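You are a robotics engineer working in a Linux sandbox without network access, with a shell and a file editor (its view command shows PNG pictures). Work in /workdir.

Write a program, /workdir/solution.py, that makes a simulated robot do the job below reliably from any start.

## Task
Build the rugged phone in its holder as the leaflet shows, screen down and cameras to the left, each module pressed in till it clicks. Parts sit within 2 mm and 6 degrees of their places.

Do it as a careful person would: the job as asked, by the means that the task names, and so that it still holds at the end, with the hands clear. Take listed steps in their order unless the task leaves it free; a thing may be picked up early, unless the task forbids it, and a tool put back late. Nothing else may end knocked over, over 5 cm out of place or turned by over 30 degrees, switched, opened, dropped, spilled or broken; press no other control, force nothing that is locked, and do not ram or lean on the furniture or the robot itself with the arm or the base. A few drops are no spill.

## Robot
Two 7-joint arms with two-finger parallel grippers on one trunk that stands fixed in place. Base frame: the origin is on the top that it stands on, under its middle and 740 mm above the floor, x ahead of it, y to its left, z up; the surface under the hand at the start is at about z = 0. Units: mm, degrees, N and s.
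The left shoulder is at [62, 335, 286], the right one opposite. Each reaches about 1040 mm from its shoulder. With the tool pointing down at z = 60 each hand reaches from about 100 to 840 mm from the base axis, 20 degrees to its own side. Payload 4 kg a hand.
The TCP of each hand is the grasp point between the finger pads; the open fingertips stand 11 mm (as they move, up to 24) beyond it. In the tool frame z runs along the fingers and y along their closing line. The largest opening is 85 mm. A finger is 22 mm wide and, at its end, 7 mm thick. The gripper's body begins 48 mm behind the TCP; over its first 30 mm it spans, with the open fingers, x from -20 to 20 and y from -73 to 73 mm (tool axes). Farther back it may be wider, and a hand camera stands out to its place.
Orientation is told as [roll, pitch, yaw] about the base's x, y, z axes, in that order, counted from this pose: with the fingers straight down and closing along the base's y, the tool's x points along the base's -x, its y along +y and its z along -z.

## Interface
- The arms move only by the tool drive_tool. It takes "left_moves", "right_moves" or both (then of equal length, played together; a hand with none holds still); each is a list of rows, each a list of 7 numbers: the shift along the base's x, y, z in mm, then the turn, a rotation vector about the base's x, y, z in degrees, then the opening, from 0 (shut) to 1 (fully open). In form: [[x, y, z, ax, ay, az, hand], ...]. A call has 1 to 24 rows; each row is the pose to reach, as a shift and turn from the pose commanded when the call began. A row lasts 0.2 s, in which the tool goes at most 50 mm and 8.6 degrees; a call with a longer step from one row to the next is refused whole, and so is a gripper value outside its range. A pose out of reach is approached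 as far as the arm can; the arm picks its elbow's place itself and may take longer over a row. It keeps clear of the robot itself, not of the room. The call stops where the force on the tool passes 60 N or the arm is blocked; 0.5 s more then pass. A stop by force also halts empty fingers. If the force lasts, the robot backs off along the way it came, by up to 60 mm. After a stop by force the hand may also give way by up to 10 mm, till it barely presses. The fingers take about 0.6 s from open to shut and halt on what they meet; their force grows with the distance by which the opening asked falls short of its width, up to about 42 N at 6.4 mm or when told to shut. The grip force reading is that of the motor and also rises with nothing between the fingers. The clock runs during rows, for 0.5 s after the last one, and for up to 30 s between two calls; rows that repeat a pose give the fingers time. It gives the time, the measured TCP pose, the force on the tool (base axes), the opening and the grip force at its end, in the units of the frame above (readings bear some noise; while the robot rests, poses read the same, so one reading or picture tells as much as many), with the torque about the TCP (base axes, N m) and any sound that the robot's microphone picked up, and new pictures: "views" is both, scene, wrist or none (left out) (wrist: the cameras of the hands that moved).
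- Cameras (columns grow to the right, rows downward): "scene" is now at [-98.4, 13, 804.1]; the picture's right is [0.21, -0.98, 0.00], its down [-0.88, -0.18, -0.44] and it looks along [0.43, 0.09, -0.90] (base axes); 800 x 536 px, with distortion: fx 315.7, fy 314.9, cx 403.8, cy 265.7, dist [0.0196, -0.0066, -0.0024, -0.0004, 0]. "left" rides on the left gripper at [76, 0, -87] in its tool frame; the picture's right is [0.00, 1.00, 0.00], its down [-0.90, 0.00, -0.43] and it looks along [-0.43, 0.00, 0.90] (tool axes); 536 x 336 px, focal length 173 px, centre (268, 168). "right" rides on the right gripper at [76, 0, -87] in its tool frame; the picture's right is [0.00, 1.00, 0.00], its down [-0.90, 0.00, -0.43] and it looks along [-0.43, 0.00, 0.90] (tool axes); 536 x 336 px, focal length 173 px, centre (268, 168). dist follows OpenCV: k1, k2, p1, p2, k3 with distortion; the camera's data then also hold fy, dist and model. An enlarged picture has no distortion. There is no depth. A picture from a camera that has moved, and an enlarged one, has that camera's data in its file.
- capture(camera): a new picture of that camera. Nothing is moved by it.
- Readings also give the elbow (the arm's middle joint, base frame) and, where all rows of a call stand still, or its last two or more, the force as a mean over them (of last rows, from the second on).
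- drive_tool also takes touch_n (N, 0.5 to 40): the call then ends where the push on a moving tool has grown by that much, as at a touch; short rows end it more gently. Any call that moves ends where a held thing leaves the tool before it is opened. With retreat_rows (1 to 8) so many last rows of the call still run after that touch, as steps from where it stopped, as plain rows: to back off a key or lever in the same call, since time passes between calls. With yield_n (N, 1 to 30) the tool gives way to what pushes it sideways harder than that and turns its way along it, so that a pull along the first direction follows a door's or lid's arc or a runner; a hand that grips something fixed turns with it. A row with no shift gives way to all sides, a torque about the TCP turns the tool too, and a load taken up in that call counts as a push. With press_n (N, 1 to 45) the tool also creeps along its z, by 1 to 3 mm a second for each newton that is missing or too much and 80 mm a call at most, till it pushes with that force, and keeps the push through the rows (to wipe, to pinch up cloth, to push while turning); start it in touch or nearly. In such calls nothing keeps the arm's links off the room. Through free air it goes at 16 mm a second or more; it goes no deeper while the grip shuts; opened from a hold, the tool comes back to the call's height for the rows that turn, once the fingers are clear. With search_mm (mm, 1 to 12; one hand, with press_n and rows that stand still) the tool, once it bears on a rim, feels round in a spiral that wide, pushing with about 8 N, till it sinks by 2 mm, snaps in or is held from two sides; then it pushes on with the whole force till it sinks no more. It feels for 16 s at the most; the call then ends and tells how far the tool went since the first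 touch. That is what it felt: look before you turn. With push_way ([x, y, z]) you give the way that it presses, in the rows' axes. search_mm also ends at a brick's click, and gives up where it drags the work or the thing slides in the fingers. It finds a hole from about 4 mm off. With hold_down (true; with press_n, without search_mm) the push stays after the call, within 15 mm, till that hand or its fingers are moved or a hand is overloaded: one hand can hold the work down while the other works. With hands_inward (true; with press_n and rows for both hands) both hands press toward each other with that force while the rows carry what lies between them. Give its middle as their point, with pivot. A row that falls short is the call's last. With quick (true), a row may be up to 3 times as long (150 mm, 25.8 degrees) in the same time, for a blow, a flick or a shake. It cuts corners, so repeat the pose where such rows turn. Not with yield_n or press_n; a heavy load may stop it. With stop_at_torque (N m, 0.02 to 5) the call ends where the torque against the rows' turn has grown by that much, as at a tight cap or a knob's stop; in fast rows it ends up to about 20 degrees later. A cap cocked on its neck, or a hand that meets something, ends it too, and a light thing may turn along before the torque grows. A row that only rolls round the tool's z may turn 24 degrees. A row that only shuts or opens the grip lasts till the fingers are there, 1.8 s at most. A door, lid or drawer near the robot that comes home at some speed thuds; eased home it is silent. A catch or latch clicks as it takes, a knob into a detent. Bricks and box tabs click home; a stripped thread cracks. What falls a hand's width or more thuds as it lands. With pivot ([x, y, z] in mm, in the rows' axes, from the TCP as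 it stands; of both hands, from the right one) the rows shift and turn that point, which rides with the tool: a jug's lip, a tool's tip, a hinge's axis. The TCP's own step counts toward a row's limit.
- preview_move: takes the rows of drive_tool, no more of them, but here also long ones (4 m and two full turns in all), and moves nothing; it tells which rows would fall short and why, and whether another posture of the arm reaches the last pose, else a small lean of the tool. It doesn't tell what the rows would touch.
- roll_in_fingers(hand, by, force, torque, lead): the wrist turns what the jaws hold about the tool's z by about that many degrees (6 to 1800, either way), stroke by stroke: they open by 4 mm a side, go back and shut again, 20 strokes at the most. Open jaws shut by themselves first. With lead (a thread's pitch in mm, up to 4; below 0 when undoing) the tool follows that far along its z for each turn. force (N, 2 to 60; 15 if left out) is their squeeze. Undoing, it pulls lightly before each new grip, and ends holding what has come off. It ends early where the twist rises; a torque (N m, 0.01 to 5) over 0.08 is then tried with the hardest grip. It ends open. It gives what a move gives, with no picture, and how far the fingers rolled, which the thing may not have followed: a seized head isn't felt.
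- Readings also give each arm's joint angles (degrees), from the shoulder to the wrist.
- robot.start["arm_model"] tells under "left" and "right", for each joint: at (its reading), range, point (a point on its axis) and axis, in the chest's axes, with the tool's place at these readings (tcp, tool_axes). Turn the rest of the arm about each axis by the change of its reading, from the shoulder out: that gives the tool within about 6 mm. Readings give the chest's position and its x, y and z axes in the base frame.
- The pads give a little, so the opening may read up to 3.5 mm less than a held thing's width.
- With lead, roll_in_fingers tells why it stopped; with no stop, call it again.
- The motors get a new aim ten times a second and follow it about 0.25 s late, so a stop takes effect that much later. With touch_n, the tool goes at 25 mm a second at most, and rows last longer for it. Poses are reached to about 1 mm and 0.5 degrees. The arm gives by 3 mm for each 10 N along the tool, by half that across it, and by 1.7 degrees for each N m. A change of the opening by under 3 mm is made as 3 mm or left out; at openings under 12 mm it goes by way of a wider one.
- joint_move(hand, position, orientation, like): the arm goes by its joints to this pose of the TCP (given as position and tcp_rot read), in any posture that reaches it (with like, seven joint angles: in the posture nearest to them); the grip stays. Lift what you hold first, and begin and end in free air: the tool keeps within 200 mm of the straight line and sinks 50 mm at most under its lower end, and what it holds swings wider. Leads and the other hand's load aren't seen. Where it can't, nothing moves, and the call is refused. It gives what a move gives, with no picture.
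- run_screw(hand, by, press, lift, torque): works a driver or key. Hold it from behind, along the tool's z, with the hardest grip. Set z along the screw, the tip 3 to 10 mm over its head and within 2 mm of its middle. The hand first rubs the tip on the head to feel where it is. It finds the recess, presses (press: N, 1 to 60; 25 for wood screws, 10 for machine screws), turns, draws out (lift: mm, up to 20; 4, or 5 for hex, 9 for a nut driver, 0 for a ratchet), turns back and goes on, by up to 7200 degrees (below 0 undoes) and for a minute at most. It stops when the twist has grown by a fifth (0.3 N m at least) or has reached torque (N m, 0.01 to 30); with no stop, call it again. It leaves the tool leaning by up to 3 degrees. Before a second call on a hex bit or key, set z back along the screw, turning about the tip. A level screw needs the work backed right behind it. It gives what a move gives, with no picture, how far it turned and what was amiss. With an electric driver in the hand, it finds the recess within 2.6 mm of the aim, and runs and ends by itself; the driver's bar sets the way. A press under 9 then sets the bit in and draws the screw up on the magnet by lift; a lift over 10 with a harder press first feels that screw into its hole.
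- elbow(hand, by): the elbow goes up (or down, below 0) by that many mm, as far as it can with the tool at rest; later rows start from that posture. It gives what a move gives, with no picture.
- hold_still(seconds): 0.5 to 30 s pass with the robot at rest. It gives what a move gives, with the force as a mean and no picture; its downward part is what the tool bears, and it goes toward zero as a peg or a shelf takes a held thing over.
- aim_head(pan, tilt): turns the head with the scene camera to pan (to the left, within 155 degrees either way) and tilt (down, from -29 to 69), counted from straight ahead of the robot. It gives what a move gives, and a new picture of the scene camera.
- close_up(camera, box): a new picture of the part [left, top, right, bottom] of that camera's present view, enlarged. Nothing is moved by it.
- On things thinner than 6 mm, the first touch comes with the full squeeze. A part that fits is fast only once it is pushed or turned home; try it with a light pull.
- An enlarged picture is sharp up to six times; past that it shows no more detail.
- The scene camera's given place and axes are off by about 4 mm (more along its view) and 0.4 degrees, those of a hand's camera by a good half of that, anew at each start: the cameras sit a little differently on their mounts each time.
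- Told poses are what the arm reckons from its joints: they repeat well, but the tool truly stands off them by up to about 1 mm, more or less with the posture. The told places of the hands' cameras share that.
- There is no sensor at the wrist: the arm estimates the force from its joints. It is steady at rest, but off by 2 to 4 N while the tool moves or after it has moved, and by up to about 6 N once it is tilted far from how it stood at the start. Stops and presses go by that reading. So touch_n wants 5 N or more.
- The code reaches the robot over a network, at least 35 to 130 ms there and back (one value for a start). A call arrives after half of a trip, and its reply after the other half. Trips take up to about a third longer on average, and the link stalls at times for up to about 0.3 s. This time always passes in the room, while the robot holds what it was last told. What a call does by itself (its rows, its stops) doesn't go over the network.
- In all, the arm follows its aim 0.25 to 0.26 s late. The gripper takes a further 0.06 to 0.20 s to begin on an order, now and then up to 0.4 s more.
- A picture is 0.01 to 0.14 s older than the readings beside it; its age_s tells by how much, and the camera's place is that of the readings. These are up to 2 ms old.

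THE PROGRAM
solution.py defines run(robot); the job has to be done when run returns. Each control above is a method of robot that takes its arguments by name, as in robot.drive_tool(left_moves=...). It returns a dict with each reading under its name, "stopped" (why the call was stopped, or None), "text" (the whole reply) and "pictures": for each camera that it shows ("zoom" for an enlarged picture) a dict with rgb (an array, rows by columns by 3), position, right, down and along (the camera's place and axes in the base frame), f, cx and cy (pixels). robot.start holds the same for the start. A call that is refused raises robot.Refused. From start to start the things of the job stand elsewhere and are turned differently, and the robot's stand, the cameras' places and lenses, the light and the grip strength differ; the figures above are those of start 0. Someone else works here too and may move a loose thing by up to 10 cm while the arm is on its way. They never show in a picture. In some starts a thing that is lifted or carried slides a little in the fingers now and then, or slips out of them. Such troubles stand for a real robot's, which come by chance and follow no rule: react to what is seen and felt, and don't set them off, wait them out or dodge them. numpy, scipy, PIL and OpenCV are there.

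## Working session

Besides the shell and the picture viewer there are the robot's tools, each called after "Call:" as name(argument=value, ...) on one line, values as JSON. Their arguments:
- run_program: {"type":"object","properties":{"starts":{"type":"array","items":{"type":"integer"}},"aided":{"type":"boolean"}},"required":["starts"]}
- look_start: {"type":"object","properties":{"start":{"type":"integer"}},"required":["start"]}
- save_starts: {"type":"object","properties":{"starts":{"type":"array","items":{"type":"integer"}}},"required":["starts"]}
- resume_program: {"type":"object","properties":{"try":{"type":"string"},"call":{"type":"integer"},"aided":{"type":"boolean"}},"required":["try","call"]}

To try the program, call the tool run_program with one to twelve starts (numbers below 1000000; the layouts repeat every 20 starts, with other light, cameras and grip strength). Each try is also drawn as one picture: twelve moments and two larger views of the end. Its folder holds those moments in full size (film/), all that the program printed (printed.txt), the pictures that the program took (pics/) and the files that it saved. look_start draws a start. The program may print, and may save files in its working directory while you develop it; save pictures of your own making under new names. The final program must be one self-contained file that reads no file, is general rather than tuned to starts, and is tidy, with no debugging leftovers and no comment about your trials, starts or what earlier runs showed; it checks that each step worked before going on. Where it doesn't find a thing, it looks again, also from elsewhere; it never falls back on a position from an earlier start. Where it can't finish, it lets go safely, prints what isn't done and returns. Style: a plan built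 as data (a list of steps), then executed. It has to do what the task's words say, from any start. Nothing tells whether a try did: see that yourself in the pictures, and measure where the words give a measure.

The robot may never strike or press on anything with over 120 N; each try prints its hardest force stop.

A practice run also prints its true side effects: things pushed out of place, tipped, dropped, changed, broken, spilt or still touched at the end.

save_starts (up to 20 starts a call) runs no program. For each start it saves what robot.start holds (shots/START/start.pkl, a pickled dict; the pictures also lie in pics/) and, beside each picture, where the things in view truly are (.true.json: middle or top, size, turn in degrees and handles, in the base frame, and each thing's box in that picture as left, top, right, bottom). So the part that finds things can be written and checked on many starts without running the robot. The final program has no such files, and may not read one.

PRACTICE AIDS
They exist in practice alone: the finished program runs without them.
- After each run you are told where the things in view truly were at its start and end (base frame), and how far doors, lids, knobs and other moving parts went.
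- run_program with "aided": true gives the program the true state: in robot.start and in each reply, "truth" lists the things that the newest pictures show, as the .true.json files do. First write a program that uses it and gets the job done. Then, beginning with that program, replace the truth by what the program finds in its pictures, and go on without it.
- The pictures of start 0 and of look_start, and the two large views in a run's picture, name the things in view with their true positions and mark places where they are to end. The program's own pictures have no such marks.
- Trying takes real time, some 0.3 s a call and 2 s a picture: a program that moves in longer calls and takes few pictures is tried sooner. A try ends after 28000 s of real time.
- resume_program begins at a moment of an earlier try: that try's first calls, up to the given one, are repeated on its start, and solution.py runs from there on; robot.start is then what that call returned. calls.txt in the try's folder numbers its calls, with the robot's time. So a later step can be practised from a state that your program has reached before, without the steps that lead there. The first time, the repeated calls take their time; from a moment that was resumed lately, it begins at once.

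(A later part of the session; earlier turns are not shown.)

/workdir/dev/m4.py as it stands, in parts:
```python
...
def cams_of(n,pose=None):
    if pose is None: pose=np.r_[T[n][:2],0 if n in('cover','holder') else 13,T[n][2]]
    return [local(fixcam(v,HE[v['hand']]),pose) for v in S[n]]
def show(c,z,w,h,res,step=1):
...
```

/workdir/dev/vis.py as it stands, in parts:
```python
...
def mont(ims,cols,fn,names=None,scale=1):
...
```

View /workdir/pics/a.png

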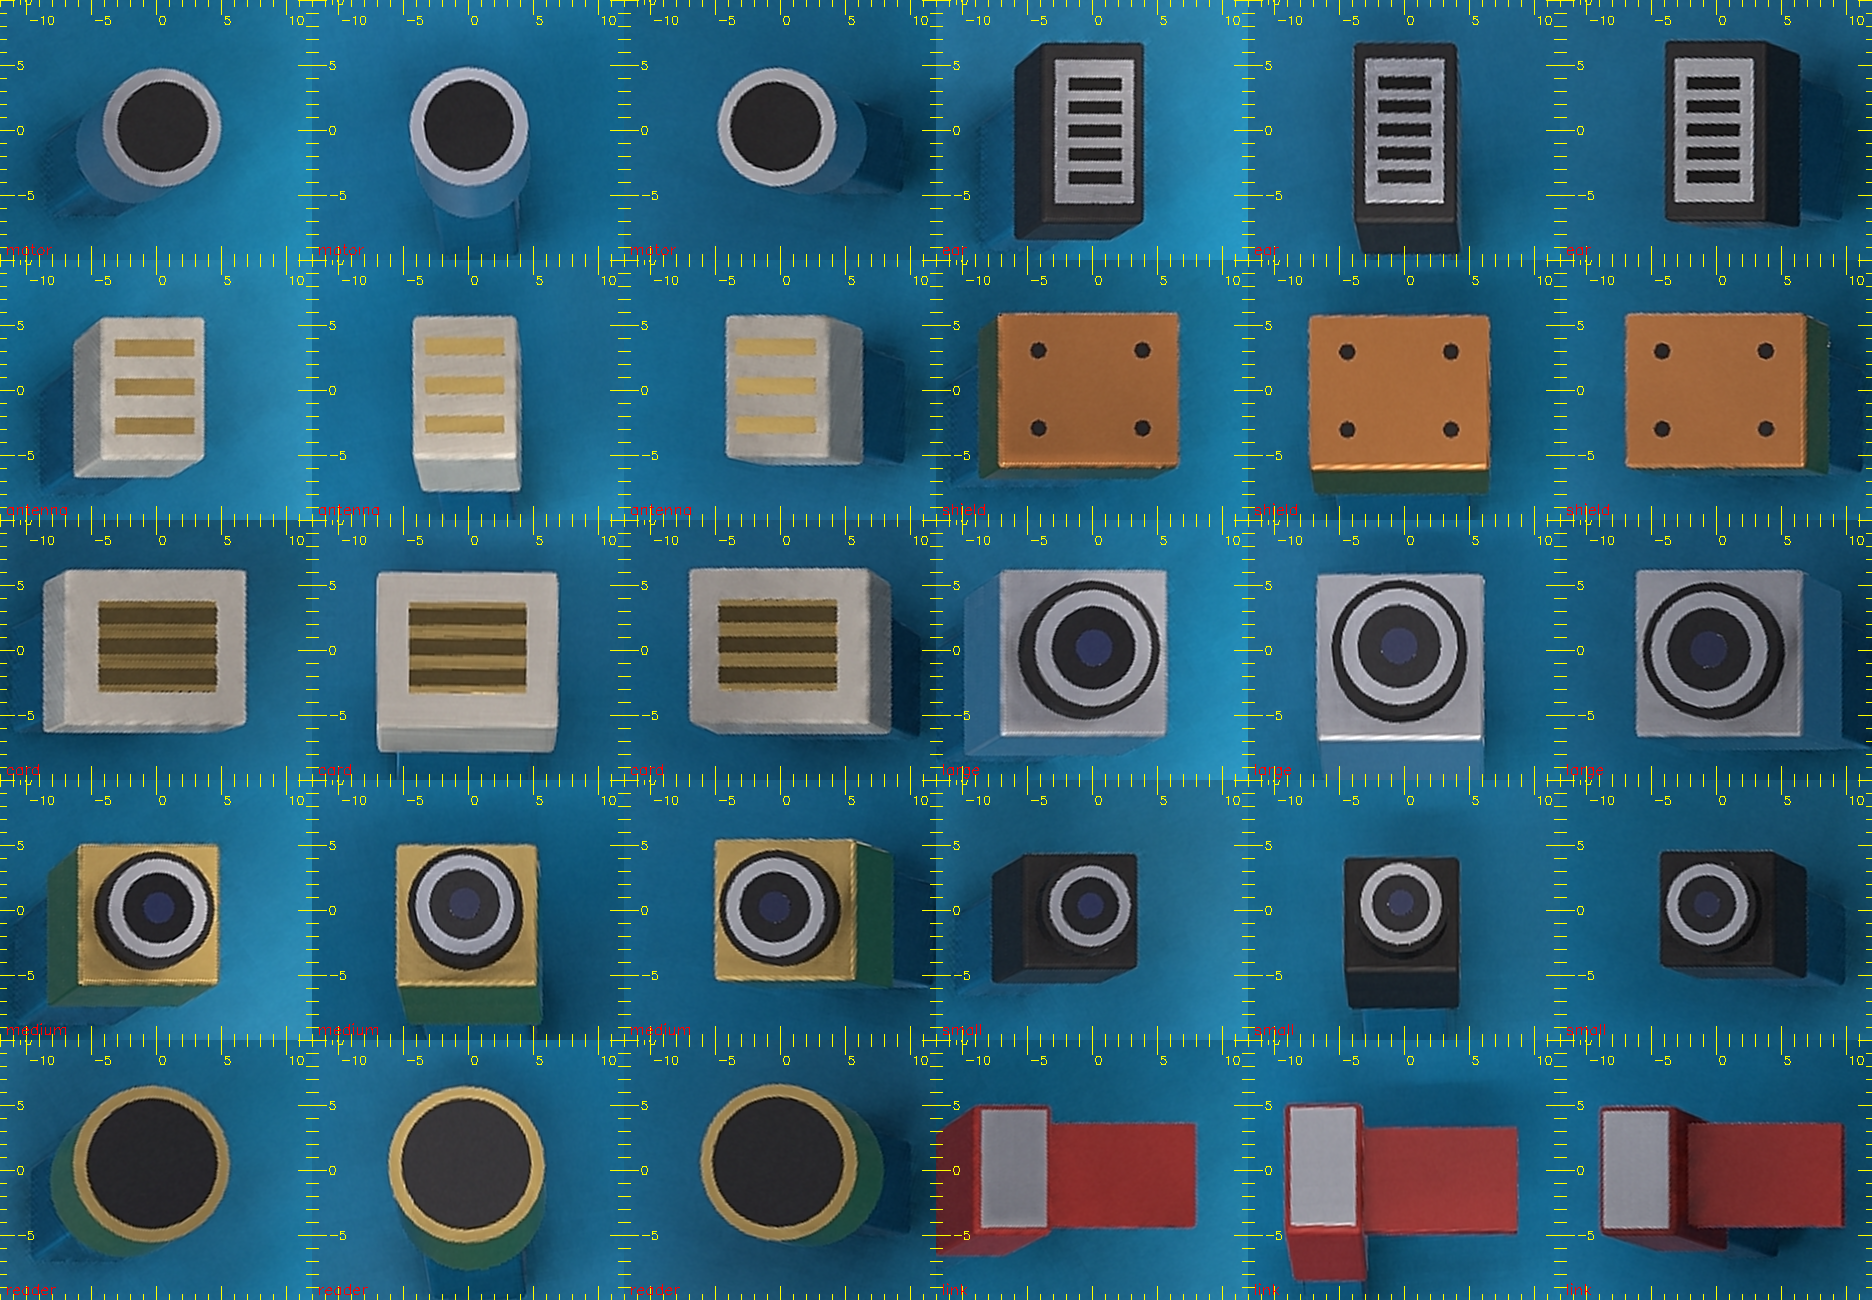

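```bash
cd /workdir/dev; python3 - <<'EOF'
from m4 import *
ims=[];nm=[]
for n,h in {'charge':2,'speaker':6,'coil':3}.items():
    for c in cams_of(n)[:3]: ims.append(show(c,h,36,30,1/14));nm.append(n)
mont(ims,3,'../pics/a.png',nm)
ims=[];nm=[]
C=cams_of('board')
for i in (0,1,2,3): ims.append(show(C[i],2,58,60,1/14));nm.append(i)
mont(ims,2,'../pics/b.png',nm)
EOF
```

```text
(no output)
```

View /workdir/pics/a.png

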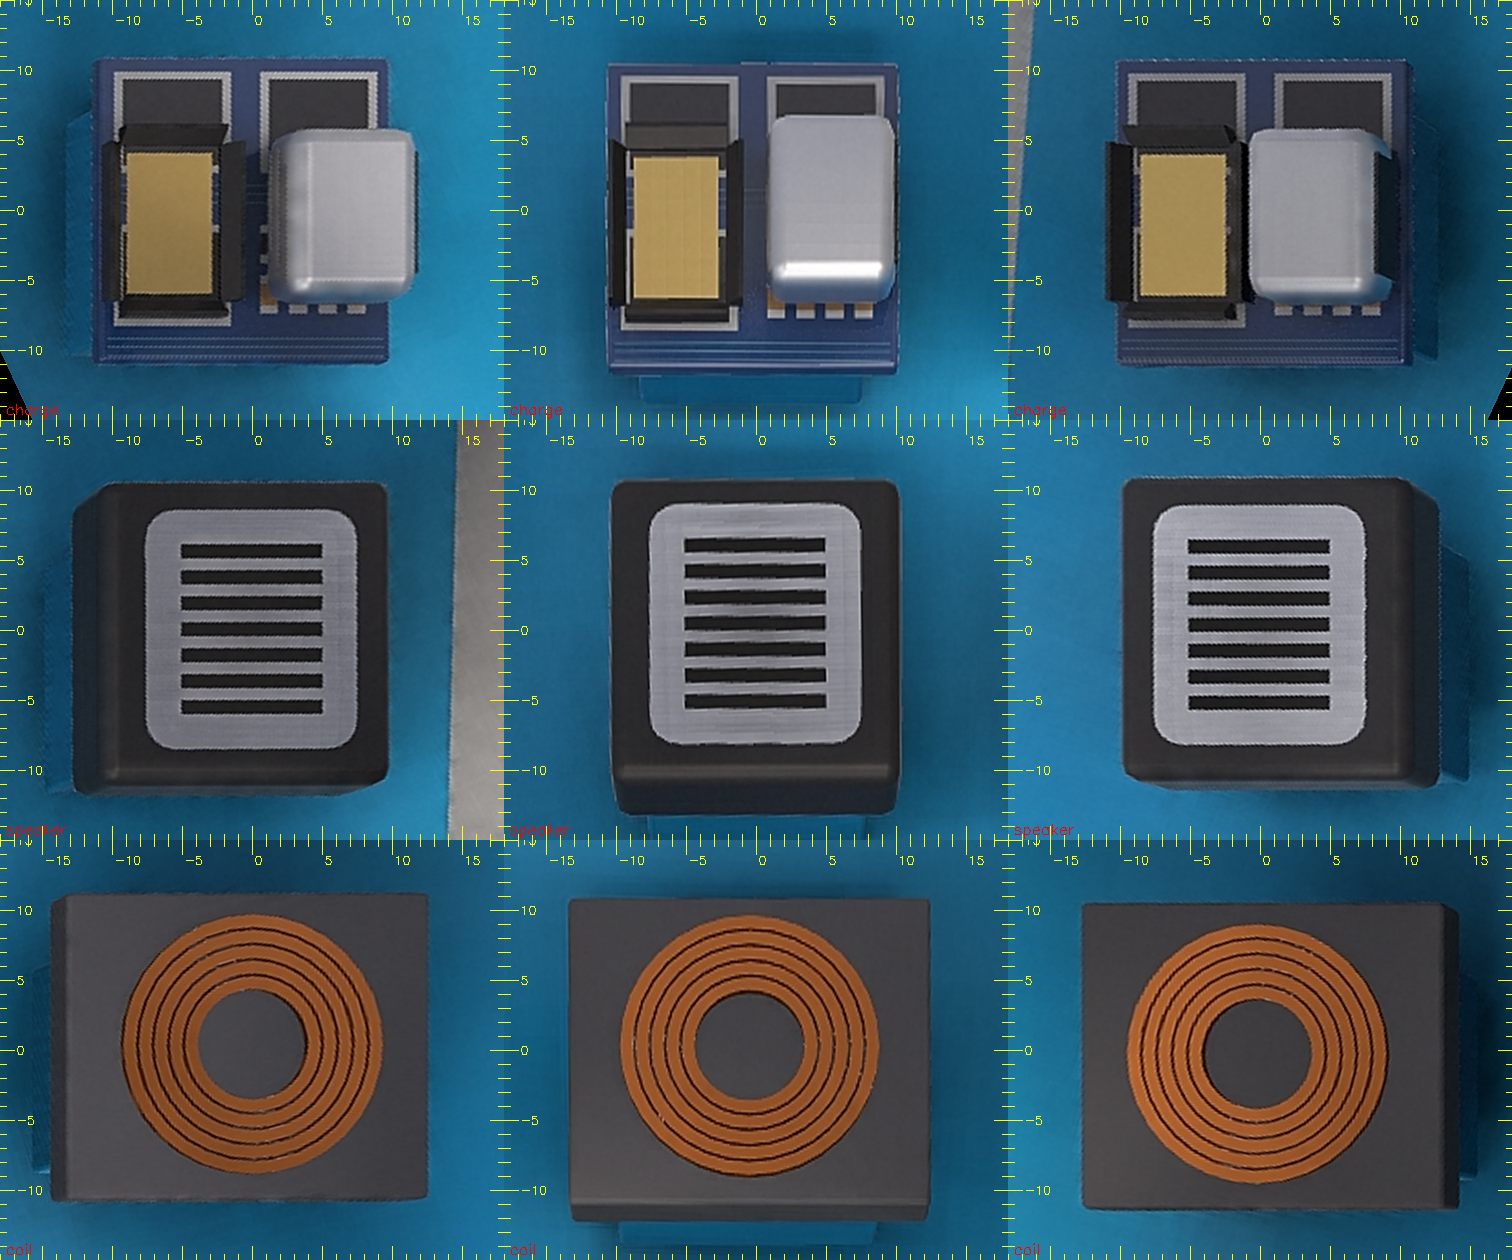

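View /workdir/pics/b.png

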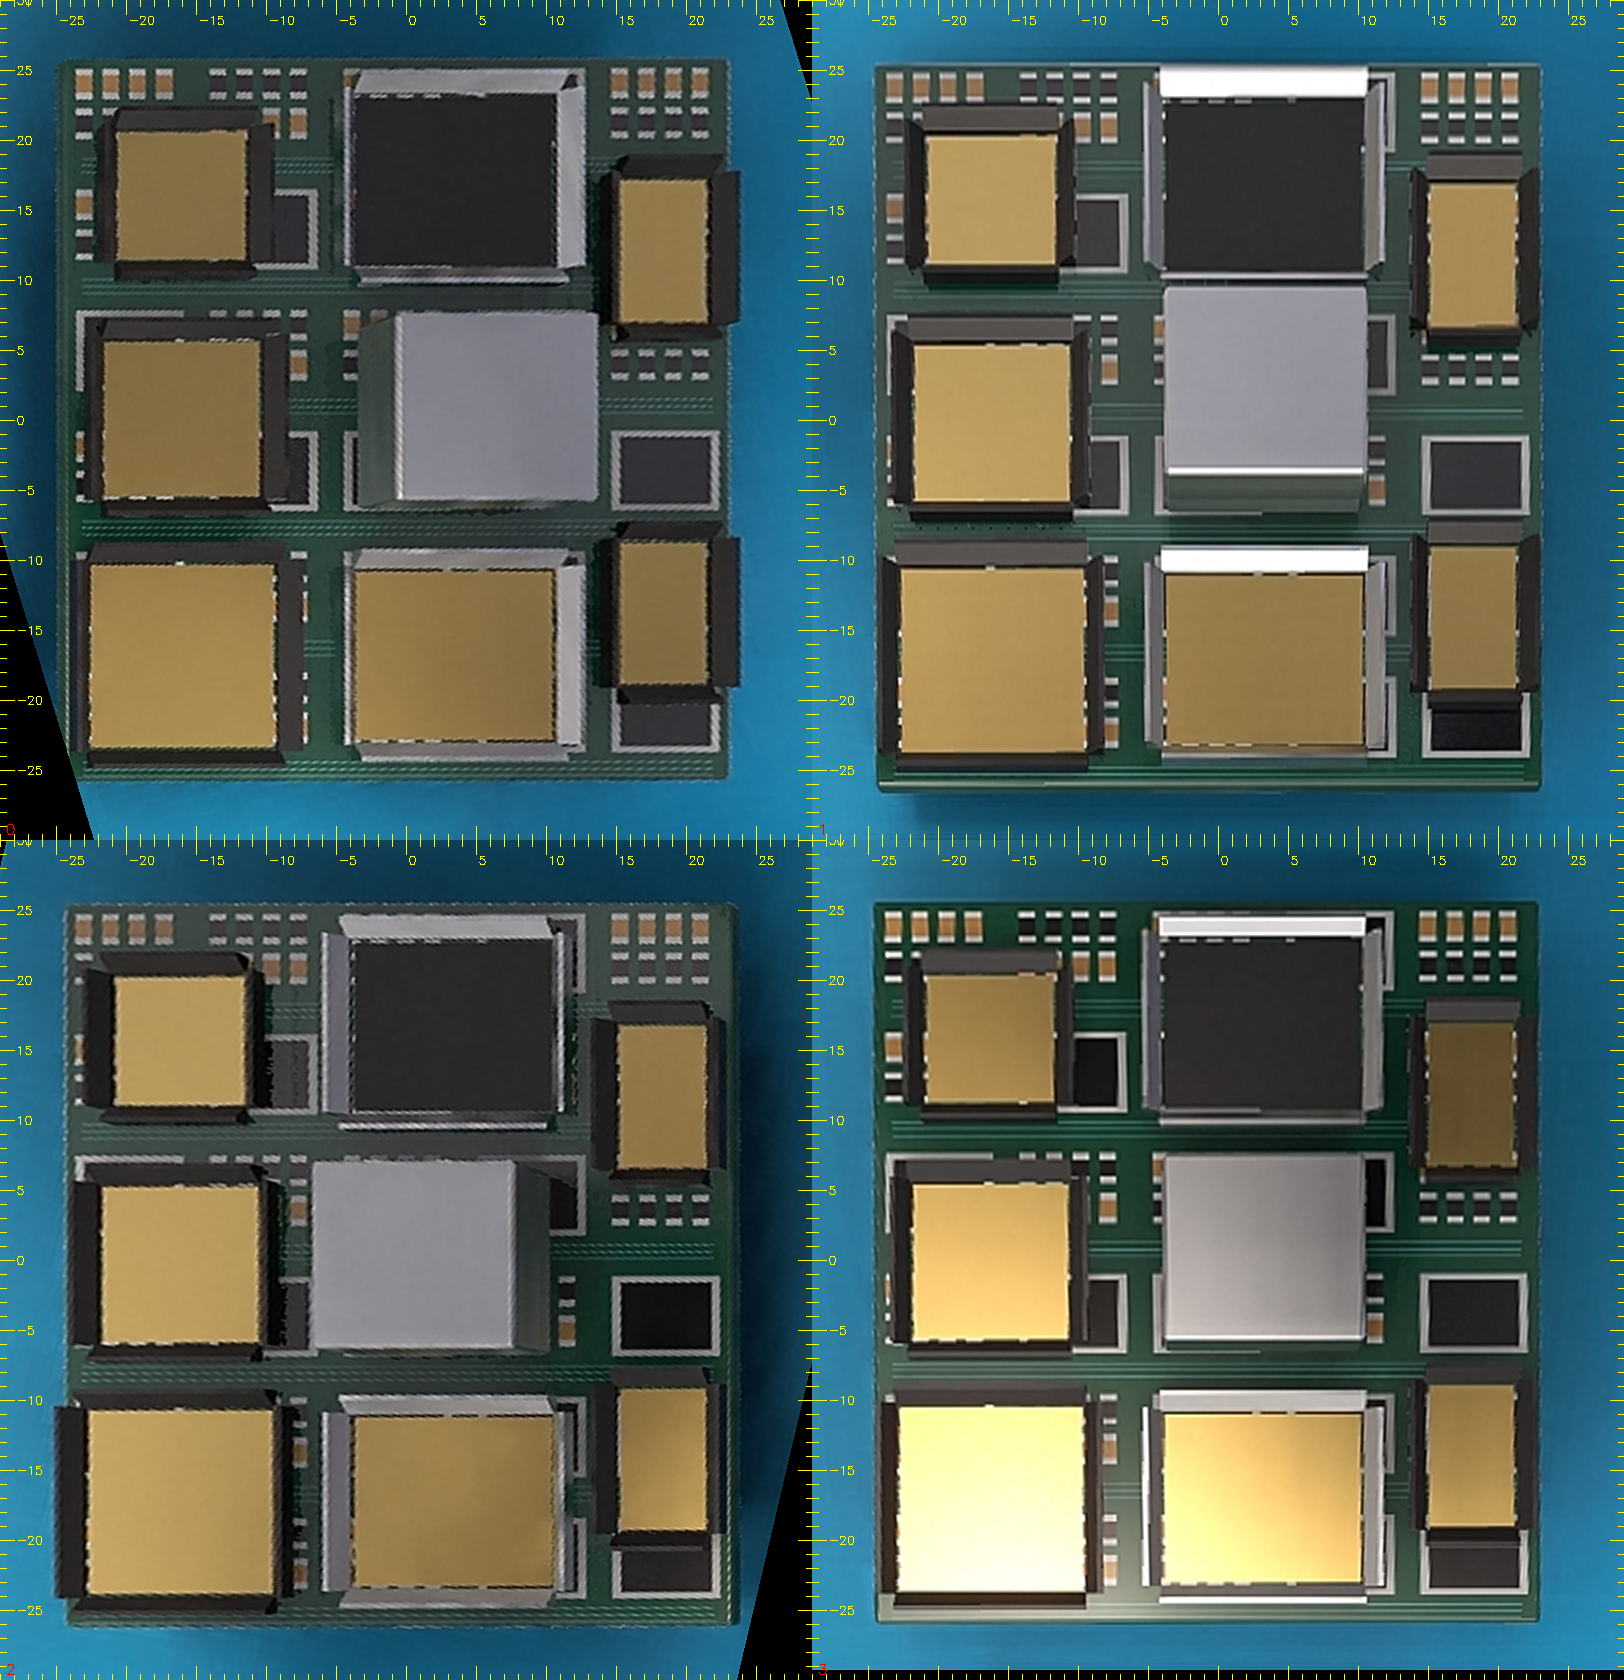

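```bash
cd /workdir/dev; python3 - <<'EOF'
from m4 import *
g=lambda im:(255*(im/255.)**.7).astype(np.uint8)
ims=[];nm=[]
C=cams_of('cell')
for i in (0,1,2): ims.append(g(show(C[i],6,60,56,1/10)));nm.append(i)
C=cams_of('window')
for i in (0,1,2): ims.append(show(C[i],4,60,56,1/10));nm.append(i)
mont(ims,3,'../pics/a.png',nm)
ims=[];nm=[]
C=cams_of('ribbon');D=cams_of('grip')
for i in (0,1,2,3): ims+=[show(C[i],8,88,24,1/10),show(D[i],4,88,24,1/10)]
mont(ims,2,'../pics/b.png')
EOF
```

```text
(no output)
```

View /workdir/pics/a.png

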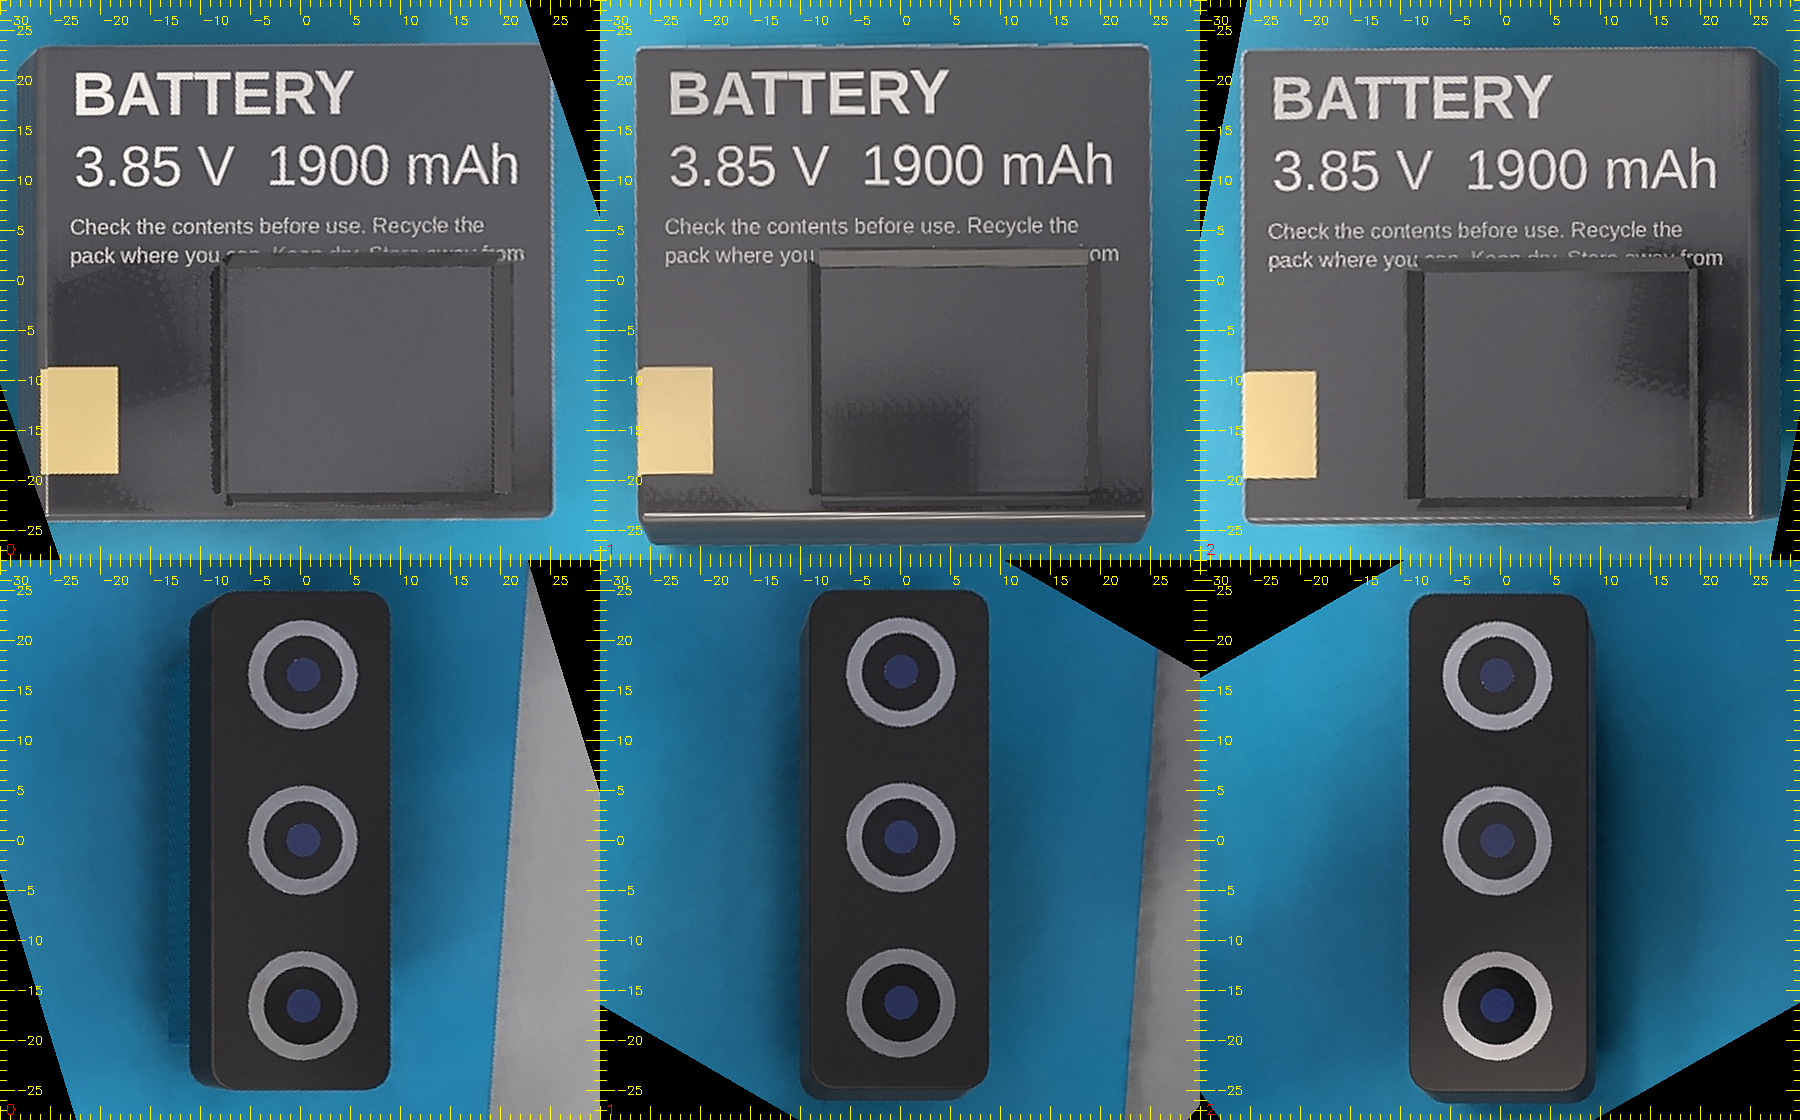

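View /workdir/pics/b.png

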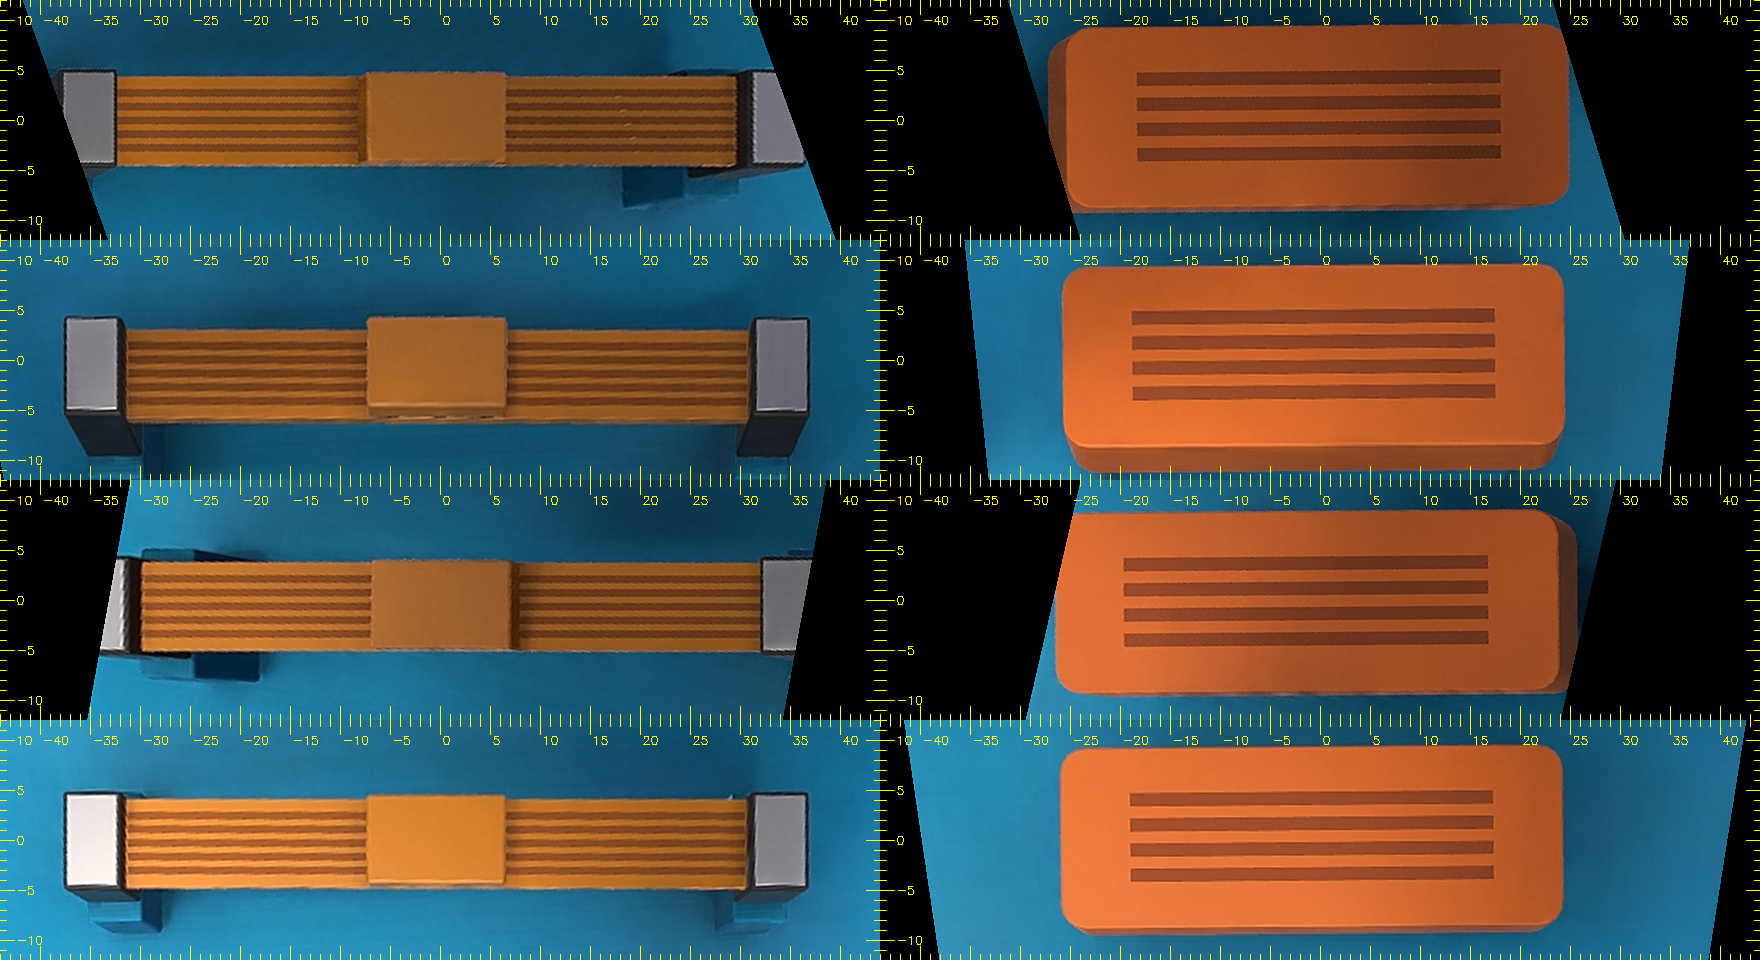

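```bash
cd /workdir/dev; python3 - <<'EOF'
from m4 import *
ims=[];nm=[]
C=cams_of('cover')
for i in (0,1,2,3,4,5): ims.append(show(C[i],13,170,80,1/5.3,2));nm.append(i)
mont(ims,2,'../pics/a.png',nm)
ims=[];nm=[]
C=cams_of('holder')
for i in (0,1,2,3,4,5): ims.append(show(C[i],18,210,110,1/4.3,2));nm.append(i)
mont(ims,2,'../pics/b.png',nm)
EOF
```

```text
(no output)
```

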